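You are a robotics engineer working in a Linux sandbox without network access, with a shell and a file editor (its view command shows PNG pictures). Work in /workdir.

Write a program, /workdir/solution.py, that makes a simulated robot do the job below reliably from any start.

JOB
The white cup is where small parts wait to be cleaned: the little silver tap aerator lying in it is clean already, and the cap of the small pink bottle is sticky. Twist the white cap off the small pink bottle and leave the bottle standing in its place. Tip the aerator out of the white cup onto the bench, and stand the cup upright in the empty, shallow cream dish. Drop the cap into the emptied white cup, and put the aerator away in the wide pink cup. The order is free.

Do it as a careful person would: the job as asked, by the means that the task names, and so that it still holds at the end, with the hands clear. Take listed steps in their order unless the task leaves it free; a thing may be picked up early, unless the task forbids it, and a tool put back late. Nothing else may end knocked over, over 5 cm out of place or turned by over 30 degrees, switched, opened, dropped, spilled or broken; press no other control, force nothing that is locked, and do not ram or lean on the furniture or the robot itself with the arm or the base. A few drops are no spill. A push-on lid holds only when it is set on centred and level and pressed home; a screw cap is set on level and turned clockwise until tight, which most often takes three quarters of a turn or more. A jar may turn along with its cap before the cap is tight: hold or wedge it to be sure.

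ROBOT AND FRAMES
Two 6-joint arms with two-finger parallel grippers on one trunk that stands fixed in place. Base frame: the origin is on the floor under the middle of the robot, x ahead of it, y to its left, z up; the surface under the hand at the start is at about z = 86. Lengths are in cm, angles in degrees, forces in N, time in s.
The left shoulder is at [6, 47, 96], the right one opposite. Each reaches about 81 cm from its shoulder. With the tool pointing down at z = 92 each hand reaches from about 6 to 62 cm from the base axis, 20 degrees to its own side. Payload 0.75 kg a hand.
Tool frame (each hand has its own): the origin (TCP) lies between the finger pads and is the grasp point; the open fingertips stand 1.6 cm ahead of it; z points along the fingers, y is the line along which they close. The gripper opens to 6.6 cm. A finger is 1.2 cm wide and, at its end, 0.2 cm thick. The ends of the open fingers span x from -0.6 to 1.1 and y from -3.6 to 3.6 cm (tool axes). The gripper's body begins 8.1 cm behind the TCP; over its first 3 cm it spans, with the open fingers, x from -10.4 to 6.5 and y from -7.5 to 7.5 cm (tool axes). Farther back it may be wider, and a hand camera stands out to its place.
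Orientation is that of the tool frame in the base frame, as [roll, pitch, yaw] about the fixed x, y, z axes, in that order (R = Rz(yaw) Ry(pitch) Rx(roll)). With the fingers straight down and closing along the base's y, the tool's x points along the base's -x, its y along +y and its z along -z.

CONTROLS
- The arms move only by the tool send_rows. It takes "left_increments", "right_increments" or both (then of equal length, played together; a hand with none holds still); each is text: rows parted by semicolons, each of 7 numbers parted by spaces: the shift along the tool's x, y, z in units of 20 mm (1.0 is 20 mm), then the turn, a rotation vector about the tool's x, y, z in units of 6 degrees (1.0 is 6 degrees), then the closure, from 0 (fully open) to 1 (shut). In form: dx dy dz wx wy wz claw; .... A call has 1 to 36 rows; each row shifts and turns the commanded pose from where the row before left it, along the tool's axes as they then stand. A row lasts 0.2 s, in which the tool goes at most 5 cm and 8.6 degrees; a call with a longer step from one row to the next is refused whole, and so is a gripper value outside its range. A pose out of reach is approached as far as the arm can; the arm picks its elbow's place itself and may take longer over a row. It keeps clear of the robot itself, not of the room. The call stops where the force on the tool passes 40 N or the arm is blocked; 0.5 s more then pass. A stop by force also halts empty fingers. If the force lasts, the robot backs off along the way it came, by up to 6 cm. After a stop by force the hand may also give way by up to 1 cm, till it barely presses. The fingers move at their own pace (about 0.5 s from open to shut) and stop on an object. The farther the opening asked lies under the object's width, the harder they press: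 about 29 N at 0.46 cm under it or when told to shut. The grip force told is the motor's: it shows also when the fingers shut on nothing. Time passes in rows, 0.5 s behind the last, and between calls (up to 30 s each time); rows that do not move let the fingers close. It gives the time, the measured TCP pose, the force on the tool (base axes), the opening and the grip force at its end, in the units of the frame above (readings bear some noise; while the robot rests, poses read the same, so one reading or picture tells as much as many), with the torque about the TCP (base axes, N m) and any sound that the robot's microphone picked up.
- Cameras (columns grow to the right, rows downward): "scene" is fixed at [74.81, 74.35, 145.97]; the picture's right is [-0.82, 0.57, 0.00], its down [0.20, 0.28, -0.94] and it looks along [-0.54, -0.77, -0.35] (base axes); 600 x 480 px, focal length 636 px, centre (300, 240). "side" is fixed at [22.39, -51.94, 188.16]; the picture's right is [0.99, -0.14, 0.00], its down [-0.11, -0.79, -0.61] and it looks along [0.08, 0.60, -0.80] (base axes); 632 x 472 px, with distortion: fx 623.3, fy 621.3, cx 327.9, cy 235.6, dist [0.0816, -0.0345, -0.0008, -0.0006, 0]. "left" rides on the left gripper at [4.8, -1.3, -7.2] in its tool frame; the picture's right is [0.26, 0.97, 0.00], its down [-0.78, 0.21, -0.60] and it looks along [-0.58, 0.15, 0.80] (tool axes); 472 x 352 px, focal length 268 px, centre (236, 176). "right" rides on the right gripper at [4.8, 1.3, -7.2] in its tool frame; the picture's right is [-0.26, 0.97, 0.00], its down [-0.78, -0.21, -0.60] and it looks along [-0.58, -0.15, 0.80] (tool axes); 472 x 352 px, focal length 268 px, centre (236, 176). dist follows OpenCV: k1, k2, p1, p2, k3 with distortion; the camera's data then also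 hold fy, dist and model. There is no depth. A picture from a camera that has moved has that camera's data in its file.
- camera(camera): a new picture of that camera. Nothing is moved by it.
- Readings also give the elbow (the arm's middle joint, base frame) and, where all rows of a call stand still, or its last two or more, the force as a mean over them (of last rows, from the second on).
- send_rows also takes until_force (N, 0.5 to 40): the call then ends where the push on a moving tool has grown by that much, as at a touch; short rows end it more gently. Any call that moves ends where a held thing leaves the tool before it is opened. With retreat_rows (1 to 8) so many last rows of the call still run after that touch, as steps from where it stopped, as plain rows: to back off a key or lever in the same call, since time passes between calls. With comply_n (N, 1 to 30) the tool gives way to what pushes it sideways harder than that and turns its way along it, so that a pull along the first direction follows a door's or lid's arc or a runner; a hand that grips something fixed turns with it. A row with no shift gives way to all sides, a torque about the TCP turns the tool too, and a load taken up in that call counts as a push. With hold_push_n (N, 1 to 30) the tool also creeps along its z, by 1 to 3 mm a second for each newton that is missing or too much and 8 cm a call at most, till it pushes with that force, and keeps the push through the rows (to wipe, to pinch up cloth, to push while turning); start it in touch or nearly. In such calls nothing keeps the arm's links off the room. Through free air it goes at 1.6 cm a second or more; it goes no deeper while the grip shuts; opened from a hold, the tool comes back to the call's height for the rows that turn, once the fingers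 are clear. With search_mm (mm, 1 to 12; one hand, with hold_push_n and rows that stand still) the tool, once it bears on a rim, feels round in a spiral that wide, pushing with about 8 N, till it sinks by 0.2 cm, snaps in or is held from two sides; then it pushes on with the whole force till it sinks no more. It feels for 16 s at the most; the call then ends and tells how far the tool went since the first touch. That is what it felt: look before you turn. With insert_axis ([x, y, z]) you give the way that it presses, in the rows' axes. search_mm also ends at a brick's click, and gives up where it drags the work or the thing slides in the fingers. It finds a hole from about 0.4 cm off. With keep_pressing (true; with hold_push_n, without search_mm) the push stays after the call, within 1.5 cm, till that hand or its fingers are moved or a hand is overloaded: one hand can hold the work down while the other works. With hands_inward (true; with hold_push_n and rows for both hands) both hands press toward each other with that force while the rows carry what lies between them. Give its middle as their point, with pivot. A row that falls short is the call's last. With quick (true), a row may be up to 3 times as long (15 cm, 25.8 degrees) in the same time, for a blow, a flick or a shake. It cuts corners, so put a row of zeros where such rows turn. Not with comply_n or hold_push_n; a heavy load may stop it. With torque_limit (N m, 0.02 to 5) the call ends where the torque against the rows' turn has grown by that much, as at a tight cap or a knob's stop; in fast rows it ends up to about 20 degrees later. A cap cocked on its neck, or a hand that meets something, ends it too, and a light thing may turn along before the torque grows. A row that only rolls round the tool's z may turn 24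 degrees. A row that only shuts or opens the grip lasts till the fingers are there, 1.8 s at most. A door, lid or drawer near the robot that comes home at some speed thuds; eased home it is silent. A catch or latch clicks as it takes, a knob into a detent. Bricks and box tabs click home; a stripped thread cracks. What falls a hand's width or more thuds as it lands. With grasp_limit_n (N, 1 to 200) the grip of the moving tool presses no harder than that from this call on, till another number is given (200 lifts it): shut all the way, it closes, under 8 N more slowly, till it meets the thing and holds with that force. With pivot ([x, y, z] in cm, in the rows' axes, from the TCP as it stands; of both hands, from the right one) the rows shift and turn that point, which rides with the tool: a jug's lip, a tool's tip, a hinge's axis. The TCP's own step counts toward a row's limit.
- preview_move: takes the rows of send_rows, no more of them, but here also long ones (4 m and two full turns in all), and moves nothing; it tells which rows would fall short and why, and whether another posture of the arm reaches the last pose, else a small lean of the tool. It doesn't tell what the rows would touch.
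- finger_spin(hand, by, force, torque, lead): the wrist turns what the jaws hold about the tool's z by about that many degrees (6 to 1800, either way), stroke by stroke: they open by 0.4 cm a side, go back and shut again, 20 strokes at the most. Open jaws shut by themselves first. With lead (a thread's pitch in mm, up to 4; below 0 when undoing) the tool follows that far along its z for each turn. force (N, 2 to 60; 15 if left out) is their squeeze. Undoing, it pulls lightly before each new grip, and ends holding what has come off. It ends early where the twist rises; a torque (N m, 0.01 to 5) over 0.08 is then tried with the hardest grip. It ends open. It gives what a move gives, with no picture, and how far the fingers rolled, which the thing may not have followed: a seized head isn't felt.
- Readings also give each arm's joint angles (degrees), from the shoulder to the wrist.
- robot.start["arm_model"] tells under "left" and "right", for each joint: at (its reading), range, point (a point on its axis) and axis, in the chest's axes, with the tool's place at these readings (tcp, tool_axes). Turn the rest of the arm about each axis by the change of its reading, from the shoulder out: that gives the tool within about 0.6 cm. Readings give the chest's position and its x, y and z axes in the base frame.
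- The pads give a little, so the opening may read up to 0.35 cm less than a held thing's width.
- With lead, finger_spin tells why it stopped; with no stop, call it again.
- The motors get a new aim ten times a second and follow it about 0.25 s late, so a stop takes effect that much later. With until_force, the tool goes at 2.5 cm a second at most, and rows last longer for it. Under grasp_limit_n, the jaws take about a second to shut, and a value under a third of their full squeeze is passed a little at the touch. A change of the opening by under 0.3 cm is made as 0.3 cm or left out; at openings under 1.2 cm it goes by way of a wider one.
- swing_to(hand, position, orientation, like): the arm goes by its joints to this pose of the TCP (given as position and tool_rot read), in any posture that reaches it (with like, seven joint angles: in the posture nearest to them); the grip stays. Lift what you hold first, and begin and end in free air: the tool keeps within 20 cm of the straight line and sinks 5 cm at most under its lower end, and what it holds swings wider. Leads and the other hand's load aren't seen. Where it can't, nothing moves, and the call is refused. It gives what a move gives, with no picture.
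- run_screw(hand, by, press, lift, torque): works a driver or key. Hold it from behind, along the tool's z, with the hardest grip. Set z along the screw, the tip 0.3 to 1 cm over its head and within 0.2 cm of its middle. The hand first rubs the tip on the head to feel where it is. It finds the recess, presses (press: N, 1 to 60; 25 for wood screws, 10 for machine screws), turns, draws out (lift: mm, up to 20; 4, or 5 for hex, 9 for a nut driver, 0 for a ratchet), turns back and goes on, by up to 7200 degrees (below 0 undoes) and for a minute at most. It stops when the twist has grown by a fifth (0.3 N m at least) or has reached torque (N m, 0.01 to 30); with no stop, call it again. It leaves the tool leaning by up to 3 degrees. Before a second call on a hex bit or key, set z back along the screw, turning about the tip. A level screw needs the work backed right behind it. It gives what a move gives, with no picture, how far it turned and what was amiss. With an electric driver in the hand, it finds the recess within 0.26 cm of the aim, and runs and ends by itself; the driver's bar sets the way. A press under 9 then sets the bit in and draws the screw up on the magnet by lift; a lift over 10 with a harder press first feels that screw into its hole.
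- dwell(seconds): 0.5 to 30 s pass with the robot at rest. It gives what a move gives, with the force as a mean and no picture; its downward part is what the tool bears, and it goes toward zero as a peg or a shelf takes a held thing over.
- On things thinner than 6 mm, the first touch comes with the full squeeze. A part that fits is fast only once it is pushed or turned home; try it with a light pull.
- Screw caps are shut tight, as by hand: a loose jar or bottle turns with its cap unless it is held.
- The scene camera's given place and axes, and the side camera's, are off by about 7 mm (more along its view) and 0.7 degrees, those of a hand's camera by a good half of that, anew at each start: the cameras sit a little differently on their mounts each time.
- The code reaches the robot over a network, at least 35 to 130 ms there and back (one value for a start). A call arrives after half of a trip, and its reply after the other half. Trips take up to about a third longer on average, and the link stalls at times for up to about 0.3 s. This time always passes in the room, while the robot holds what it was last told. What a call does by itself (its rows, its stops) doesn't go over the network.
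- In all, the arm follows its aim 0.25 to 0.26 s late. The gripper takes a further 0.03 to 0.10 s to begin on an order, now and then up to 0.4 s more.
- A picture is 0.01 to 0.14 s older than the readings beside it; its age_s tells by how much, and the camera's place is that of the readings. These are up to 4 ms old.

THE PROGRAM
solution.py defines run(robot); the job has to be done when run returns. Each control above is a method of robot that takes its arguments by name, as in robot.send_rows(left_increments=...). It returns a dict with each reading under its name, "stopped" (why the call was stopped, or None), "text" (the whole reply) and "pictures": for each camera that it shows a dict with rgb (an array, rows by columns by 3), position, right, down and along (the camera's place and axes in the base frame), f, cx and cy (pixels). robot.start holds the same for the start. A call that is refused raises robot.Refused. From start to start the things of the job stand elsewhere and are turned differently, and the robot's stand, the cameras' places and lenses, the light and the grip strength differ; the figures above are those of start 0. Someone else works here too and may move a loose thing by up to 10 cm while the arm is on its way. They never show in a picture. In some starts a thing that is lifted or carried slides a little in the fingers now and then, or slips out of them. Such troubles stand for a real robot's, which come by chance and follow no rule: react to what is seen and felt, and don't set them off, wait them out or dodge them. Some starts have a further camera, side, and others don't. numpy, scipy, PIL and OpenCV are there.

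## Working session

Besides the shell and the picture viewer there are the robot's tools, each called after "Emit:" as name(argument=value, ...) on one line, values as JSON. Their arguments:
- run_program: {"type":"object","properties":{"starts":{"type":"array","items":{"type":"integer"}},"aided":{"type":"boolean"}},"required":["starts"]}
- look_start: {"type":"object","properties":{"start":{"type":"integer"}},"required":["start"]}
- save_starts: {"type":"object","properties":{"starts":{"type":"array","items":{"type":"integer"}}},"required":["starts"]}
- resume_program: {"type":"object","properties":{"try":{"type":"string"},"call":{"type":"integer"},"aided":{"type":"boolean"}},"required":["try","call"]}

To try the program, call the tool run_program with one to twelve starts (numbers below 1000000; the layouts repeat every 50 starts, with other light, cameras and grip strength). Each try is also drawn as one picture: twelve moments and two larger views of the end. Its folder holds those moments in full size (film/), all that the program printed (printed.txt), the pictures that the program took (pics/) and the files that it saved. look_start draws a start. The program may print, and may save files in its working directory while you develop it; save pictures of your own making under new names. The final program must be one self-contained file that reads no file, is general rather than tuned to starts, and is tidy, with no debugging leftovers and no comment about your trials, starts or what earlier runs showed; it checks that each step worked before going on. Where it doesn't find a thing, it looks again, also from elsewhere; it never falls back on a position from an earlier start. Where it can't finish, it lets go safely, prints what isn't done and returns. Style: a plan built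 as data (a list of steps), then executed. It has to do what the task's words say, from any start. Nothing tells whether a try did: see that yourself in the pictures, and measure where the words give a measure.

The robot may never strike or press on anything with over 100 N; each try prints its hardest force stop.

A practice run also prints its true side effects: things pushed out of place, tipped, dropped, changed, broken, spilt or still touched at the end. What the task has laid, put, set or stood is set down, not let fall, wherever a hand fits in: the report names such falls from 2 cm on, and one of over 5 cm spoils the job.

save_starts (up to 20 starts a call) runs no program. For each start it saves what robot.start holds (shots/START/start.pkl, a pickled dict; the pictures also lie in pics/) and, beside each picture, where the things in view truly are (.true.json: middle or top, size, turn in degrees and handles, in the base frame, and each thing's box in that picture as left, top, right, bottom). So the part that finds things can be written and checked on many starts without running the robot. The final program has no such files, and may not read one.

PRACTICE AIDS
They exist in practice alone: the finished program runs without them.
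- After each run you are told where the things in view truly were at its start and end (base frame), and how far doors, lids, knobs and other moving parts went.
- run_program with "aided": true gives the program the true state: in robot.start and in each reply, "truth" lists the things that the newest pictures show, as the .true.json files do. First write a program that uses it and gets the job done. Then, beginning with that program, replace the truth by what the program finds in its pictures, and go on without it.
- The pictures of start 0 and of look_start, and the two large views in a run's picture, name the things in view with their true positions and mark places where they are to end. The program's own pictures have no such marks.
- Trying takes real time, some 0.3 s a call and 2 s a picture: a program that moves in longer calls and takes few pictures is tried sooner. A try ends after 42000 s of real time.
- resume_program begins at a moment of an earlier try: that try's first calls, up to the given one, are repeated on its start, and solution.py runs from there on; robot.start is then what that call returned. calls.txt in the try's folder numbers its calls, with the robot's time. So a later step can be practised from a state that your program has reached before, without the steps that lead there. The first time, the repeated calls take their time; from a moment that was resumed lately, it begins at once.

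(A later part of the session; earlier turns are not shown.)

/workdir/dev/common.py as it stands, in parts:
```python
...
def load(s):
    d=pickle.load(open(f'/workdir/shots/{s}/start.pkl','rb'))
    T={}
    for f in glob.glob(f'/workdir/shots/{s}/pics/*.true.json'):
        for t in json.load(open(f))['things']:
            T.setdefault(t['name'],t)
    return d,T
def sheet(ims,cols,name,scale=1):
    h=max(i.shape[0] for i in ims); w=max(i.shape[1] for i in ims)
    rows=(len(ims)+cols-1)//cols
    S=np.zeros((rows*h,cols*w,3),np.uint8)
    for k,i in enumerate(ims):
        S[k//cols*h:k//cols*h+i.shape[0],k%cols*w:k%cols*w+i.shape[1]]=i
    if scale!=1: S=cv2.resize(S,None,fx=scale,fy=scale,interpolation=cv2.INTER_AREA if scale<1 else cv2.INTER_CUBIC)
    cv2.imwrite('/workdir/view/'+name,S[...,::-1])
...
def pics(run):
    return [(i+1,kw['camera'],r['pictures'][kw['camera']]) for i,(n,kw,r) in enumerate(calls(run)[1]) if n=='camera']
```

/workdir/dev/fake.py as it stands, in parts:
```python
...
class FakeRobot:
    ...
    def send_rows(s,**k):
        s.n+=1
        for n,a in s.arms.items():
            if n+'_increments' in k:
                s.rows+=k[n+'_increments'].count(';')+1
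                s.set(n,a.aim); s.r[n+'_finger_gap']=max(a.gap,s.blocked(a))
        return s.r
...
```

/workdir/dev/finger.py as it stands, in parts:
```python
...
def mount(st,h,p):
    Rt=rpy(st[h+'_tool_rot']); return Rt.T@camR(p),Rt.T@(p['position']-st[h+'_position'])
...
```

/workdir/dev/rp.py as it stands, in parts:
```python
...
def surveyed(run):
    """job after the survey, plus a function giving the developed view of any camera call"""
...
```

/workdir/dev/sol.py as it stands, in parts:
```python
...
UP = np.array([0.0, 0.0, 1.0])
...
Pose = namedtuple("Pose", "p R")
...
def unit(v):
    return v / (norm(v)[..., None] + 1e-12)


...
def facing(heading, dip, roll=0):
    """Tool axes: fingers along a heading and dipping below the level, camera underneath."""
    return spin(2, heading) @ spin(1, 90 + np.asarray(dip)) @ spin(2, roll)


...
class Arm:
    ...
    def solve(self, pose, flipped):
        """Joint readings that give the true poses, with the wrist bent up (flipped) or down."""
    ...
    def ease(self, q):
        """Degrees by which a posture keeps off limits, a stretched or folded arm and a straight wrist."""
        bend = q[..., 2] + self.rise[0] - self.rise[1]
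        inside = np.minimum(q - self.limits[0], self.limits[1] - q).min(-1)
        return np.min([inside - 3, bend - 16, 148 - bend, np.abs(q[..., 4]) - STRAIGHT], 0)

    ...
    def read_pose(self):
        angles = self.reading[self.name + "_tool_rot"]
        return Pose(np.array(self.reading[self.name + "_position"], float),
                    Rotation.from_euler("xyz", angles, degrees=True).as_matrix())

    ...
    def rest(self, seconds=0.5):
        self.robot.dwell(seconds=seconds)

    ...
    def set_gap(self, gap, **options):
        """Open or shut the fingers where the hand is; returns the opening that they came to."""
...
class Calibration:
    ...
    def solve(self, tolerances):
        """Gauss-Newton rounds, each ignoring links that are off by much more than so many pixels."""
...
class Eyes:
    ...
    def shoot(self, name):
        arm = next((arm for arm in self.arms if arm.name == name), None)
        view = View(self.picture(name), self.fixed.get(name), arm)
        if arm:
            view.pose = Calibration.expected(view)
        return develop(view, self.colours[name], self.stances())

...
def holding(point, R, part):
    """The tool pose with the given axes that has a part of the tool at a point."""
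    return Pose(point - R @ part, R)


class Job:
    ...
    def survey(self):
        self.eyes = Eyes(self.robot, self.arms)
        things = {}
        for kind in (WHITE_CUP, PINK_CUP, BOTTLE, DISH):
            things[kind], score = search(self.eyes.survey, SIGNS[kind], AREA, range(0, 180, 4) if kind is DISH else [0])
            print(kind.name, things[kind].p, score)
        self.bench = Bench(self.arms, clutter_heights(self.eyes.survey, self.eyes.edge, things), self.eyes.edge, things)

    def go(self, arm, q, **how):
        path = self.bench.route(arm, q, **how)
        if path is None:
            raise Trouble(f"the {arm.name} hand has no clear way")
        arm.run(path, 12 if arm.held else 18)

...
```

```bash
cd /workdir/dev; for f in e6.py wrap.py build.sh rp.py fake.py t10.py common.py off.py; do echo "--- $f"; cat $f; done; ls ../runs; ls ../runs/007_start0
```

```text
--- e6.py

def run(robot):
    job = Job(robot); job.survey(); L, R = job.arms
    print([a.error for a in job.arms], job.eyes.edge, list(job.eyes.fixed))
    job.take_cup(R)
    lip = job.tip(R, 27)
    job.go(L, L.home)
    job.stand_in_dish(R)
    job.go(L, L.home)
    job.watch(R, lip, distances=(20, 26))
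    v = job.eyes.shoot('right')
    print(search([v], SIGNS[AERATOR], around(lip, 10)))
    job.watch(R, lip, distances=(20, 26), besides=[v.pose.p])
    v = job.eyes.shoot('right')
    print(search([v], SIGNS[AERATOR], around(lip, 10)))
--- wrap.py


# ---- development wrapper
import pickle as _pk, sys as _sys, time as _time, traceback as _tb
np.set_printoptions(precision=2, suppress=True, linewidth=200)
_REPLAY = globals().get('_REPLAY')
class _Proxy:
    def __init__(s, robot):
        s._r = robot; s.start = robot.start; s.Refused = robot.Refused; s.calls = []; s.old = []
        if _REPLAY:
            s.start, old = _pk.load(open('/workdir/runs/%s/calls.pkl' % _REPLAY[0], 'rb')); s.old = old[:_REPLAY[1]]
    def __getattr__(s, name):
        f = getattr(s._r, name)
        def call(**kw):
            k = len(s.calls)
            if k < len(s.old):
                assert s.old[k][0] == name, ('replay diverged', k, s.old[k][0], name)
                r = s.old[k][2]
            else:
                try: r = f(**kw)
                except s.Refused as e: r = {'refused': str(e)}
            s.calls.append((name, kw, dict(r)))
            if 'refused' in r: raise s.Refused(r['refused'])
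            return r
        return call
class _Tee:
    def __init__(s, proxy): s.f = open('out.txt', 'w'); s.p = proxy; s.new = True
    def write(s, t):
        if s.new and t.strip(): s.f.write('[%d] ' % len(s.p.calls))
        s.f.write(t); s.f.flush(); s.new = t.endswith('\n')
    def flush(s): pass
_inner = run
def run(robot):
    p = _Proxy(robot); old = _sys.stdout; _sys.stdout = _Tee(p); t0 = _time.time()
    try:
        _inner(p)
    except Exception:
        print(_tb.format_exc())
    finally:
        print('real', round(_time.time()-t0), 'cpu', round(_time.process_time()))
        _sys.stdout = old
        _pk.dump((p.start, p.calls), open('calls.pkl', 'wb'))
        old.write(''.join(l[:160] for l in open('out.txt').readlines()[-3:]))
--- build.sh
#!/bin/bash
# build.sh [experiment.py]: dev build with logging wrapper; build.sh final: the clean program
cd /workdir/dev
cat src/*.py > sol.py
if [ "$1" = final ]; then cp sol.py ../solution.py; else cat sol.py $@ wrap.py > ../solution.py; fi
python3 -m py_compile ../solution.py && rm -rf ../__pycache__
--- rp.py
"""replay a logged run offline with the current sources"""
from off import *
class Done(BaseException): pass
class Replay:
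    class Refused(Exception): pass
    def __init__(s,run,upto=None):
        s.start,s.cs=calls(run); s.k=0; s.upto=upto or len(s.cs)
    def __getattr__(s,name):
        if name.startswith('_'): raise AttributeError(name)
        def call(**kw):
            if s.k>=s.upto or s.cs[s.k][0]!=name: raise Done(s.k)
            s.k+=1; r=s.cs[s.k-1][2]
            if 'refused' in r: raise s.Refused(r['refused'])
            return r
        return call
def surveyed(run):
    """job after the survey, plus a function giving the developed view of any camera call"""
    rp=Replay(run); job=Job(rp)
    import io,contextlib
    with contextlib.redirect_stdout(io.StringIO()): job.survey()
    def at(n):
        for nm,kw,r in rp.cs[:n]:
            if 'left_position' in r: job.robot.reading=r
    def view(n):
        at(n); rp.k=n-1; return job.eyes.shoot(rp.cs[n-1][1]['camera'])
    job.at=at
    return job,view
--- fake.py
"""kinematic stand-in: plans on the known layouts without the simulator"""
from off import *
import time
class FakeRobot:
    class Refused(Exception): pass
    def __init__(s,start):
        s.start=start; s.r=dict(start); s.r.pop('pictures'); s.arms={}; s.n=0; s.rows=0
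    def set(s,name,q):
        a=s.arms[name]; p=a.chain(q)[2]; s.r=dict(s.r)
        s.r[name+'_joint angles']=np.insert(q,2,0); s.r[name+'_position']=p.p; s.r[name+'_tool_rot']=Rotation.from_matrix(p.R).as_euler('xyz',degrees=True); s.r['stopped']=None
        return s.r
    def dwell(s,**k): s.r['stopped']=None; return s.r
    def swing_to(s,hand,**k): return s.set(hand,s.arms[hand].aim)
    def send_rows(s,**k):
        s.n+=1
        for n,a in s.arms.items():
            if n+'_increments' in k:
                s.rows+=k[n+'_increments'].count(';')+1
                s.set(n,a.aim); s.r[n+'_finger_gap']=max(a.gap,s.blocked(a))
        return s.r
    def blocked(s,a): return 0
def heights():
    if not os.path.exists('heights.pkl'):
        start,arms,cal=pickle.load(open('/tmp/cal3.pkl','rb'))
        views=[cal.views[2+13*a+k] for a in (0,1) for k in [0,2,3,4,7,8,9,11]]
        for v in views: v.cues['foreign']=cv2.dilate(v.cues['foreign'],np.ones((5,5)))
        T=truth(3); pickle.dump(clutter_heights(views,26,things_of(T)),open('heights.pkl','wb'))
    return pickle.load(open('heights.pkl','rb'))
NAMES={WHITE_CUP:'rinsing cup',PINK_CUP:'mixing cup',BOTTLE:'mini rose water bottle',DISH:'trinket dish'}
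def things_of(T): return {k:Pose(np.array(T[n]['centre'][:2]+[86.]),spin(2,T[n]['yaw'] if k is DISH else 0)) for k,n in NAMES.items()}
def make(s,things=None):
    start,T=load(s); fr=FakeRobot(start); job=Job(fr); fr.arms={a.name:a for a in job.arms}
    for a in job.arms:
        sg=np.sign(a.shoulder[1]); R=np.array([[.26*sg,.97,0],[-.78,.21*sg,-.6],[-.58,.15*sg,.8]]).T
        a.mount=Pose(np.array([4.8,-1.3*sg,-7.2]),rot(rotvec(R)))
    things=things or things_of(T); b=things_of(T)[BOTTLE].p
    H=ndimage.shift(heights(),((b[0]-40)/CELL,(b[1]+5)/CELL),order=0,mode='nearest')
    job.bench=Bench(job.arms,H,b[0]-14,things)
    return job,fr
--- t10.py
from fake import *
for s in map(int,sys.argv[1:]):
    job,fr=make(s); L,R=job.arms; t=time.time()
    job.find=lambda kind:job.bench.things[kind]
    job.eyes=types.SimpleNamespace(shoot=lambda n:None)
    fr.blocked=lambda a:5.7
    print('---',s)
    try:
        job.take_cup(R); job.tip(R,27); job.go(L,L.home); job.stand_in_dish(R)
    except Trouble as e: print('TROUBLE',e)
    print('time',round(time.time()-t),fr.n,fr.rows)
--- common.py
import pickle, json, glob, os, numpy as np, cv2
def load(s):
    d=pickle.load(open(f'/workdir/shots/{s}/start.pkl','rb'))
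    T={}
    for f in glob.glob(f'/workdir/shots/{s}/pics/*.true.json'):
        for t in json.load(open(f))['things']:
            T.setdefault(t['name'],t)
    return d,T
def sheet(ims,cols,name,scale=1):
    h=max(i.shape[0] for i in ims); w=max(i.shape[1] for i in ims)
    rows=(len(ims)+cols-1)//cols
    S=np.zeros((rows*h,cols*w,3),np.uint8)
    for k,i in enumerate(ims):
        S[k//cols*h:k//cols*h+i.shape[0],k%cols*w:k%cols*w+i.shape[1]]=i
    if scale!=1: S=cv2.resize(S,None,fx=scale,fy=scale,interpolation=cv2.INTER_AREA if scale<1 else cv2.INTER_CUBIC)
    cv2.imwrite('/workdir/view/'+name,S[...,::-1])
def log(run): return pickle.load(open(glob.glob(f'/workdir/runs/{run}*/log.pkl')[0],'rb'))
def proj(p,P):
    P=np.asarray(P,float)-p['position']
    z=P@p['along']; x=P@p['right']/z; y=P@p['down']/z
    if 'dist' in p:
        k1,k2,p1,p2,k3=p['dist']; r=x*x+y*y; g=1+k1*r+k2*r*r+k3*r**3
        x,y=x*g+2*p1*x*y+p2*(r+2*x*x), y*g+p1*(r+2*y*y)+2*p2*x*y
    return np.stack([p['cx']+p['f']*x,p['cy']+p.get('fy',p['f'])*y],-1)
def ring(c,r,z,n=60):
    a=np.linspace(0,2*np.pi,n); return np.stack([c[0]+r*np.cos(a),c[1]+r*np.sin(a),np.full(n,z)],1)
def poly(im,uv,col=(0,255,0),s=1):
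    uv=np.clip(uv,-5000,5000)
    cv2.polylines(im,[np.round((uv*s-0.5)*16).astype(np.int32)],False,col,1,cv2.LINE_AA,4)
def calls(run): return pickle.load(open(sorted(glob.glob(f'/workdir/runs/{run}/calls.pkl'))[-1],'rb'))
def pics(run):
    return [(i+1,kw['camera'],r['pictures'][kw['camera']]) for i,(n,kw,r) in enumerate(calls(run)[1]) if n=='camera']
--- off.py
"""offline harness: rebuild arms/views/calibration from a logged run"""
import importlib, pickle, sys, os, subprocess, types
subprocess.run('cat src/*.py > sol.py', shell=True, cwd='/workdir/dev')
import sol
from sol import *
from common import load, sheet, calls, ring, poly
np.set_printoptions(precision=2, suppress=True, linewidth=200)
class Stub:
    def __init__(s, start): s.start = start
def rebuild(run, upto=None, fixed=('scene','side')):
    start, cs = calls(run)
    robot = Stub(start); arms = {n: Arm(robot, n) for n in ('left', 'right')}
    views = []
    for name in fixed:
        if name in start['pictures']:
            p = start['pictures'][name]; v = View(p, camera_pose(p)); v.given = v.pose; v.call = 0; views.append(v)
    pics = {n: [] for n in arms}
    for k, (n, kw, r) in enumerate(cs[:upto]):
        if n == 'camera':
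            c = kw['camera']
            if c in arms:
                v = View(r['pictures'][c], None, arms[c]); v.call = k+1; views.append(v)
                if len(pics[c]) < 6: pics[c].append((r['pictures'][c], arms[c].reading))
        elif 'left_position' in r:
            for a in arms.values(): a.reading = r
    for n, a in arms.items():
        a.reading = pics[n][-1][1]; a.mount = fit_mount(a, [p for p, _ in pics[n]])
    cal = Calibration(list(arms.values()))
    for v in views:
        v.pose = cal.expected(v); cal.add(v, list(cal.views), 6)
    cal.solve([20, 10, 5, 3, 2, 1, 1, 1])
    return start, arms, cal
def truth(s):
    return load(s)[1]
002_start0
003_start0
003_start4
003_start8
004_start0
004_start4
005_start0
005_start7
005_start8
006_start10
006_start17
006_start3
007_start0
007_start10
007_start3
calls.pkl
calls.txt
film
film.png
out.txt
pics
printed.txt
solution.py
```

View /workdir/runs/007_start0/film.png

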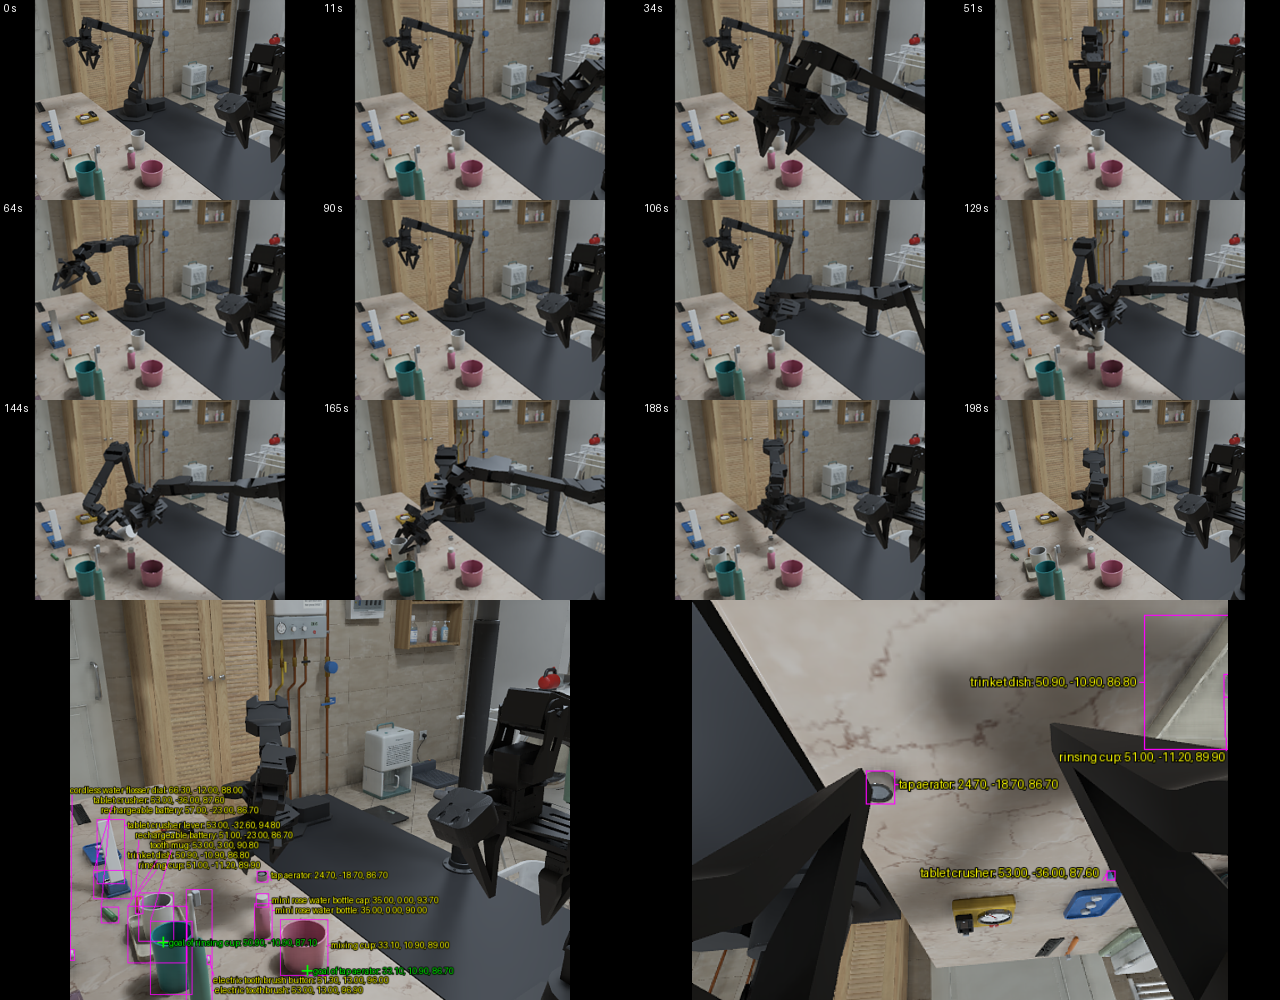

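```bash
cd /workdir; cat runs/007_start0/out.txt; cat runs/007_start0/printed.txt | tail -20; sed -n 55,110p runs/007_start0/calls.txt | cut -c1-150; cd dev; python3 -c "
from common import *
for s in range(20):
    d,T=load(s)
    print(s,'side' in d['pictures'],[ (n[:6],np.round(T[n]['centre'][:2]).astype(int).tolist()) for n in ['mini rose water bottle','rinsing cup','mixing cup','trinket dish'] if n in T], round(T['trinket dish']['yaw']))
print(list(T))
"
```

```text
[55] white cup [ 25.6 -11.2  86. ] 0.6731248
[55] pink cup [33.  10.8 86. ] 0.611963
[55] bottle [35.  -0.2 86. ] 0.56078464
[55] dish [ 51. -11.  86.] 0.5757958
[55] [array([ 0.52,  0.31, -0.39, -2.35,  1.48, -2.12,  0.24, -0.32, -0.02]), array([ 0.98,  0.2 ,  0.36, -3.27, -1.83, -4.89, -0.36,  0.2 ,  0.12])] 22.47784232609562 ['scene', 'side']
[55] take the white cup [ 35.54  14.07 133.78 -76.07 -55.76  38.62] heading 100.0 room 2.023158089884509
[55]  watch left [47.48 24.13 65.09 45.78 76.52 85.67] [ 31.17  -1.09 107.17] 6.893341343061033
[59]  arrived [ 0.02 -0.09 -0.2 ]
[60]  settled [ 0.02  0.11 -0.05] [ 0.15 -0.38 -0.01  0.03  0.21  0.33]
[64] find white cup 3 [ 25.44 -11.12  86.  ] [-0.16  0.08  0.  ] 0.82646954
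[65]  at cup [-0.    0.04  0.05]
[65]  settled [-0.    0.04  0.05]
[67] gap 5.46 14.5
[68] tip [ 31.72 -10.72  91.55] 119.99999999999999 [[  28.57   25.3   106.   -103.79  -73.99   55.07]
 [  29.58   25.3   106.   -107.19  -70.15 -108.56]] 1.1999999999999913
[68]  watch left [ 59.91  16.29  81.87  13.3   54.32 -21.51] [ 29.55  -0.8  101.2 ] 5.082201780955999
[72]  tilt 99.79314039141852 [-0.21  0.   -0.02] 5.52 None
[74]  tilt 110.91059681036792 [-0.24 -0.05  0.02] 5.49 None
[76]  tilt 119.91694959612339 [-0.13  0.01  0.11] 5.49 None
[78]  tilt 128.59775084142012 [0.02 0.08 0.2 ] 5.49 None
[84] stand the cup in the dish [ 49.07  30.2  102.01  74.19 -37.3  -43.59] heading 9.999999999999993 room 1.900000000000034
[84]  watch left [ 38.11  12.46  66.57  26.79  61.33 127.08] [ 43.77   7.27 115.57] 6.893341343061033
[86]  arrived [-0.3   0.09  0.09]
[87]  settled [-0.07  0.01 -0.  ] [-0.03 -0.01 -0.51  0.39 -0.01 -0.45]
[91] find dish 3 [ 51. -11.  86.] [-0.  0.  0.] 0.2502334
[92]  at dish [0.07 0.05 0.1 ]
[98] find white cup 3 [ 51.06 -11.39  86.4 ] [ 0.   -0.44  0.  ] 0.8810772
[99]  watch right [  59.95   12.51   90.84   -5.95   73.25 -111.6 ] [ 29.28 -10.49  97.19] 7.030315964538042
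[103] (Pose(p=array([36.12, -1.12, 86.  ]), R=array([[ 1., -0.,  0.],
       [ 0.,  1.,  0.],
       [ 0.,  0.,  1.]])), np.float32(0.7785131))
[103]  watch right [ 59.66  29.78  64.75  -6.24  98.36 145.4 ] [31.06 -8.28 97.18] 5.72256041139497
[106] (Pose(p=array([ 33.52, -14.12,  86.  ]), R=array([[ 1., -0.,  0.],
       [ 0.,  1.,  0.],
       [ 0.,  0.,  1.]])), np.float32(0.38722223))
[106] real 429 cpu 19
       [ 0.,  1.,  0.],
       [ 0.,  0.,  1.]])), np.float32(0.38722223))
[106] real 429 cpu 19
55 91.0 s camera
56 106.1 s send_rows
57 109.7 s send_rows
58 110.9 s swing_to
59 114.5 s send_rows
60 115.2 s send_rows
61 116.3 s dwell
62 116.4 s camera
63 116.4 s camera
64 116.5 s camera
65 118.8 s send_rows
66 118.8 s camera
67 120.2 s send_rows
68 121.1 s send_rows
69 128.7 s send_rows
70 130.2 s send_rows
71 134.2 s send_rows
72 135.9 s send_rows
73 136.0 s camera
74 137.8 s send_rows
75 137.8 s camera
76 139.6 s send_rows
77 139.7 s camera
78 141.9 s send_rows
79 141.9 s camera
80 143.7 s send_rows
81 143.7 s camera
82 150.1 s send_rows
83 150.2 s camera
84 153.9 s send_rows
85 158.9 s send_rows
86 165.3 s send_rows
87 166.1 s send_rows
88 167.1 s dwell
89 167.1 s camera
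90 167.2 s camera
91 167.3 s camera
92 170.1 s send_rows
93 171.1 s send_rows
94 173.0 s send_rows
95 174.1 s dwell
96 174.2 s camera
97 174.2 s camera
98 174.3 s camera
99 178.7 s send_rows
100 182.1 s send_rows
101 183.3 s swing_to
102 187.6 s send_rows
103 187.6 s camera
104 192.9 s send_rows
105 198.0 s send_rows
106 198.1 s camera
0 True [('mini r', [35, 0]), ('rinsin', [26, -11]), ('mixing', [33, 11]), ('trinke', [51, -11])] 81
1 True [('mini r', [35, -5]), ('rinsin', [39, -34]), ('mixing', [36, 8]), ('trinke', [51, -16])] 171
2 True [('mini r', [35, 0]), ('rinsin', [36, -8]), ('mixing', [34, 17]), ('trinke', [54, -13])] -173
3 True [('mini r', [40, -5]), ('rinsin', [29, -29]), ('mixing', [43, 15]), ('trinke', [52, -15])] -70
4 True [('mini r', [40, 0]), ('rinsin', [36, -10]), ('mixing', [44, 13]), ('trinke', [61, -10])] -51
5 True [('mini r', [35, 0]), ('rinsin', [29, -18]), ('mixing', [36, 15]), ('trinke', [54, -11])] 11
6 True [('mini r', [40, -10]), ('rinsin', [42, -22]), ('mixing', [40, 16]), ('trinke', [60, -20])] -131
7 True [('mini r', [40, -5]), ('rinsin', [46, -14]), ('mixing', [40, 25]), ('trinke', [60, -16])] -19
8 True [('mini r', [40, -10]), ('rinsin', [34, -31]), ('mixing', [45, 0]), ('trinke', [53, -23])] -168
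9 True [('mini r', [40, -10]), ('rinsin', [31, -18]), ('mixing', [46, 7]), ('trinke', [53, -21])] 1
10 True [('mini r', [40, -10]), ('rinsin', [40, -24]), ('mixing', [38, 3]), ('trinke', [62, -18])] 3
11 True [('mini r', [35, -5]), ('rinsin', [31, -17]), ('mixing', [36, 8]), ('trinke', [48, -15])] -93
12 True [('mini r', [35, -5]), ('rinsin', [42, -25]), ('mixing', [39, 19]), ('trinke', [57, -17])] -89
13 True [('mini r', [40, -5]), ('rinsin', [34, -30]), ('mixing', [37, 21]), ('trinke', [60, -18])] 179
14 True [('mini r', [40, -10]), ('rinsin', [33, -16]), ('mixing', [49, -1]), ('trinke', [56, -21])] -84
15 True [('mini r', [35, -10]), ('rinsin', [36, -22]), ('mixing', [44, 8]), ('trinke', [56, -20])] 19
16 True [('mini r', [35, -5]), ('rinsin', [41, -32]), ('mixing', [38, 21]), ('trinke', [45, -17])] 14
17 True [('mini r', [40, -5]), ('rinsin', [29, -11]), ('mixing', [42, 8]), ('trinke', [51, -16])] -81
18 True [('mini r', [40, 0]), ('rinsin', [36, -23]), ('mixing', [44, 9]), ('trinke', [58, -8])] 179
19 True [('mini r', [35, 0]), ('rinsin', [24, -24]), ('mixing', [30, 18]), ('trinke', [46, -10])] 171
['mini rose water bottle', 'rinsing cup', 'care bench front strip', 'trinket dish', 'mini rose water bottle cap', 'tap aerator', 'mixing cup', 'battery tester spring contact', 'battery tester test button', 'battery tester', 'tablet crusher lever', 'calcium tablet', 'tablet dish', 'saline pod']
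```

```bash
cd /workdir/dev; cat t11.py; python3 -c "
from common import *
for r in ['007_start0','007_start3','007_start10']:
    print(r,[(n,c) for n,c,p in pics(r) if n>52])
"
```

```text
from rp import *
ims=[];im2=[]
for s,ns,last in ((0,(73,79),(103,106)),(10,(79,89),(115,118)),(3,(),(111,114))):
    job,view=surveyed(f'007_start{s}'); L,R=job.arms
    for n in ns:
        v=view(n); im=cv2.resize(np.clip((v.rgb/255.)**.6*255,0,255).astype(np.uint8),None,fx=2.5,fy=2.5,interpolation=cv2.INTER_CUBIC)
        c,r=R.body(R.q,R.width); uv=v.project(c)[0]; d=(c-v.pose.p)@v.pose.R[:,2]
        for u,rr,dd in zip(uv,r,d):
            if dd>4: cv2.circle(im,tuple(np.int32(u*2.5)),max(1,int(2.5*rr*v.focal/dd)),(0,255,0) if rr<.5 else (255,255,0),1)
        ims.append(im[:700,330:1180] if s==10 else im[180:880,130:980])
    for n in last: im2.append(view(n).rgb)
sheet(ims,2,'a.png'); sheet(im2,3,'b.png')
007_start0 [(54, 'scene'), (55, 'side'), (62, 'left'), (63, 'scene'), (64, 'side'), (66, 'right'), (73, 'left'), (75, 'left'), (77, 'left'), (79, 'left'), (81, 'left'), (83, 'left'), (89, 'left'), (90, 'scene'), (91, 'side'), (96, 'left'), (97, 'scene'), (98, 'side'), (103, 'right'), (106, 'right')]
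007_start3 [(54, 'scene'), (55, 'side'), (66, 'left'), (67, 'scene'), (68, 'side'), (70, 'right'), (77, 'left'), (79, 'left'), (81, 'left'), (83, 'left'), (85, 'left'), (87, 'left'), (97, 'left'), (98, 'scene'), (99, 'side'), (104, 'left'), (105, 'scene'), (106, 'side'), (111, 'right'), (114, 'right')]
007_start10 [(54, 'scene'), (55, 'side'), (65, 'left'), (66, 'scene'), (67, 'side'), (71, 'right'), (79, 'left'), (81, 'left'), (83, 'left'), (85, 'left'), (87, 'left'), (89, 'left'), (100, 'left'), (101, 'scene'), (102, 'side'), (107, 'left'), (108, 'scene'), (109, 'side'), (115, 'right'), (118, 'right')]
```

```bash
cd /workdir/dev; cat > e7.py <<'EOF'

def run(robot):
    job = Job(robot); job.survey(); L, R = job.arms
    c = np.array([36., -16, 100])
    job.go(R, R.solve(Pose(c, facing(50, 90)), False))
    sight = unit(L.mount.R @ np.array([0, -0.35, 1]))
    pose = holding(c + 7 * UP, facing(-55, 35, 180), L.mount.p + 30 * sight)
    print(pose.p, L.solve(pose, False), L.ease(L.solve(pose, False)))
    pose = holding(c + 7 * UP, facing(-55, 40, 0), L.mount.p + 32 * sight)
    print(pose.p, L.solve(pose, False), L.ease(L.solve(pose, False)))
    job.go(L, L.solve(pose, False))
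    R.set_gap(2.4)
    q = R.aim.copy()
    for a in np.arange(-165, 166, 30):
        g = q.copy(); g[5] = a
        R.run(np.linspace(R.aim, g, 10), 18); R.rest(); job.eyes.shoot('left')
    R.run(np.linspace(R.aim, q, 10), 18)
    for by in (40, 100, -250):
        print('before', R.q, R.read_pose.p)
        r = job.robot.finger_spin(hand='right', by=by, lead=-3 if by < 0 else 0)
        print('after', R.q, R.read_pose.p, R.width, r['text'][:700])
        job.robot.send_rows(right_increments='0 0 0 0 0 0 0.5')
        print('still', R.q, R.read_pose.p, R.width)
EOF
./build.sh e7.py
```

```text
(no output)
```

Emit:
run_program(starts=[13], aided=true)

```text
start 13: the program ran to its end; ended at 175 s after 101 calls; force stops 0; side effects: none; picture: runs/008_start13/film.png
truly, at the start (base frame, cm): mini rose water bottle middle [40.0, -5.0, 90.0], turned -90.0 degrees; rinsing cup middle [34.3, -30.2, 89.5], turned 156.0 degrees; care bench front strip top [38.0, 7.0, 86.0], turned -90.0 degrees; trinket dish middle [60.0, -18.5, 86.8], turned 179.0 degrees; mini rose water bottle cap middle [40.0, -5.0, 93.7], turned -90.0 degrees; tap aerator middle [34.3, -30.2, 87.1], turned 156.0 degrees; mixing cup middle [37.1, 20.9, 89.0], turned 8.0 degrees; battery tester spring contact middle [35.1, -52.6, 89.0], slid to -0.0 (shut 0.0, open 0.3); battery tester middle [38.2, -55.0, 87.8], turned -90.0 degrees; battery tester test button middle [39.8, -58.0, 88.2], slid to -0.0 (shut 0.0, open 0.2); tablet crusher lever middle [58.0, -37.6, 94.8], turned to -70.0 degrees (shut -70.0, open 8.0); calcium tablet middle [56.0, -53.8, 86.7], turned -90.0 degrees; saline pod middle [58.2, 48.5, 86.9], turned -4.0 degrees; saline pod middle [58.2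, 44.9, 86.9], turned -1.0 degrees; calcium tablet middle [56.0, -57.0, 86.7], turned -90.0 degrees; saline pod middle [58.2, 41.3, 86.9], turned -3.0 degrees
truly, at the end (base frame, cm): mini rose water bottle middle [40.0, -5.0, 90.0], turned -90.0 degrees; rinsing cup middle [34.3, -30.2, 89.5], turned 156.0 degrees; care bench front strip top [38.0, 7.0, 86.0], turned -90.0 degrees; trinket dish middle [60.0, -18.5, 86.8], turned 179.0 degrees; mini rose water bottle cap middle [40.0, -5.0, 93.7], turned -90.0 degrees; tap aerator middle [34.3, -30.2, 87.1], turned 156.0 degrees; mixing cup middle [37.1, 20.9, 89.0], turned 8.0 degrees; rechargeable battery middle [56.0, -28.0, 86.7], turned -105.0 degrees; tooth mug middle [58.0, -2.0, 90.8], turned -90.0 degrees; tablet crusher lever middle [58.0, -37.6, 94.8], turned to -70.0 degrees (shut -70.0, open 8.0); rechargeable battery middle [62.0, -28.0, 86.7], turned -80.0 degrees; electric toothbrush middle [58.0, 8.0, 96.9], turned -90.0 degrees; tablet crusher middle [58.0, -41.0, 87.6], turned 0.0 degrees; cordless water flosser dial middle [71.3, -17.0, 88.0], turned to 0.0 degrees (shut 0.0, open 120.0); battery tester middle [38.2, -55.0, 87.8], turned -90.0 degrees; cordless water flosser middle [77.0, -17.0, 95.2], turned -90.0 degrees
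truly, parts that move: battery tester spring contact slides from 0 (shut) to 3 (open) mm: -0 at the start, -0 to -0 on the way, -0 at the end; battery tester test button slides from 0 (shut) to 2 (open) mm: -0 at the start, -0 to -0 on the way, -0 at the end; tablet crusher lever turns from -70 (shut) to 8 (open) degrees: -70 at the start, -70 to -70 on the way, -70 at the end; roller heater switch turns from -7 (shut) to 7 (open) degrees: -7 at the start, -7 to -7 on the way, -7 at the end; roller heater lid turns from 0 (shut) to 105 (open) degrees: -0 at the start, -0 to -0 on the way, -0 at the end; electric toothbrush button slides from 0 (shut) to 2 (open) mm: -0 at the start, -0 to -0 on the way, -0 at the end; cordless water flosser dial turns from 0 (shut) to 120 (open) degrees: 0 at the start, 0 to 0 on the way, 0 at the end
c
[101] still [46.1 15.3 81.5  0.8 82.2 -3.1] [ 36.21 -15.27  99.85] 3.31
[101] real 296 cpu 13
```

```bash
cd /workdir/dev; cat ../runs/008_start13/out.txt | cut -c1-900; tail -8 ../runs/008_start13/calls.txt; cat > t12.py <<'EOF'
from rp import *
from common import pics
job,view=surveyed('008_start13'); L,R=job.arms
ns=[n for n,c,p in pics('008_start13') if n>55]
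ims=[]
for n in ns:
    v=view(n); im=cv2.resize(np.clip((v.rgb/255.)**.6*255,0,255).astype(np.uint8),None,fx=2,fy=2,interpolation=cv2.INTER_CUBIC)
    ims.append(im[:420,250:700])
sheet(ims,4,'a.png',0.8)
EOF
python3 t12.py
```

```text
[55] white cup [ 34.2 -30.4  86. ] 0.5275399
[55] pink cup [37. 21. 86.] 0.5839594
[55] bottle [40. -5. 86.] 0.52125
[55] dish [ 59.8 -18.6  86. ] 0.38870057
[56] [ 28.05  -3.6  122.11] [  70.49    8.77   64.28  -14.66   54.09 -163.01] 8.994506116332133
[56] [ 23.78   0.14 118.09] [ 74.59  -0.41  81.18 -17.84  52.59  23.3 ] 42.591801233933055
[95] before [46.1 15.2 81.8  0.6 81.6 -3. ] [ 36.27 -15.23  99.78]
[96] after [46.1 15.2 81.8  0.6 81.6 -3.2] [ 36.32 -15.24  99.77] 0.0 clock: 164.1
left_position: [23.95, 0.08, 117.53]
left_tool_rot: [179.7, 49.4, 123.9]
left_ft_force: [-0.6, 1.9, 0.3]
left_mean force: [-0.46, 1.49, -0.25]
left_wrist_torque: [-0.01, 0.03, 0.06]
left_finger_gap: 6.61
left_grasp_force: 0.0
left_joint angles: [74.7, 0.1, 0.0, 81.2, -18.1, 52.3, 23.6]
left_elbow: [7.6, 41.2, 125.99]
right_position: [36.32, -15.24, 99.77]
right_tool_rot: [179.4, 1.5, -130.9]
right_ft_force: [-1.5, -2.5, 0.1]
right_mean force: [-2.52, -1.74, -0.24]
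right_wrist_torque: [0.0, -0.19, 0.03]
right_finger_gap: 0.0
right_grasp_force: 25.8
right_joint angles: [46.1, 15.2, 0.0, 81.8, 0.6, 81.6, -3.2]
right_elbow: [15.39, -37.21, 123.41]
chest position: [-0.01, 0.0, 96.02]
[97] still [46.1 15.2 81.8  0.7 81.6 -3.2] [ 36.3  -15.22  99.77] 3.31
[97] before [46.1 15.2 81.8  0.7 81.6 -3.2] [ 36.3  -15.22  99.77]
[98] after [46.  15.2 81.7  0.7 81.7 -3.2] [ 36.32 -15.24  99.78] 0.0 clock: 168.8
left_position: [23.95, 0.07, 117.52]
left_tool_rot: [179.7, 49.4, 123.9]
left_ft_force: [-0.7, 1.2, -0.2]
left_mean force: [-0.55, 1.6, -0.18]
left_wrist_torque: [-0.02, 0.03, 0.01]
left_finger_gap: 6.61
left_grasp_force: 0.0
left_joint angles: [74.7, 0.1, 0.0, 81.2, -18.1, 52.3, 23.6]
left_elbow: [7.6, 41.2, 125.99]
right_position: [36.32, -15.24, 99.78]
right_tool_rot: [179.4, 1.5, -130.9]
right_ft_force: [-4.2, -3.9, -2.8]
right_mean force: [-4.51, -3.65, -2.79]
right_wrist_torque: [0.19, -0.33, -0.03]
right_finger_gap: 0.0
right_grasp_force: 19.3
right_joint angles: [46.0, 15.2, 0.0, 81.7, 0.7, 81.7, -3.2]
right_elbow: [15.5, -37.21, 123.41]
chest position: [-0.01, 0.0, 96.0
[99] still [46.  15.2 81.7  0.6 81.7 -3.2] [ 36.32 -15.26  99.79] 3.31
[99] before [46.  15.2 81.7  0.6 81.7 -3.2] [ 36.32 -15.26  99.79]
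[100] after [46.1 15.3 81.5  0.5 82.3 -3.1] [ 36.26 -15.34  99.84] 0.0 clock: 173.9
left_position: [23.95, 0.07, 117.5]
left_tool_rot: [179.7, 49.4, 123.8]
left_ft_force: [-1.4, 1.2, 0.0]
left_mean force: [-0.23, 1.42, -0.06]
left_wrist_torque: [0.01, 0.0, 0.05]
left_finger_gap: 6.61
left_grasp_force: 0.1
left_joint angles: [74.7, 0.1, 0.0, 81.2, -18.1, 52.3, 23.6]
left_elbow: [7.6, 41.2, 125.99]
right_position: [36.26, -15.34, 99.84]
right_tool_rot: [179.5, 1.0, -130.9]
right_ft_force: [-8.1, -9.3, -6.2]
right_mean force: [-9.34, -10.38, -6.4]
right_wrist_torque: [0.32, -0.17, 0.01]
right_finger_gap: 0.0
right_grasp_force: 18.9
right_joint angles: [46.1, 15.3, 0.0, 81.5, 0.5, 82.3, -3.1]
right_elbow: [15.5, -37.21, 123.41]
chest position: [-0.01, 0.0, 96.02]
c
[101] still [46.1 15.3 81.5  0.8 82.2 -3.1] [ 36.21 -15.27  99.85] 3.31
[101] real 296 cpu 13
94 154.6 s camera
95 161.1 s send_rows
96 164.1 s finger_spin
97 165.2 s send_rows
98 168.8 s finger_spin
99 170.3 s send_rows
100 173.9 s finger_spin
101 174.9 s send_rows
```

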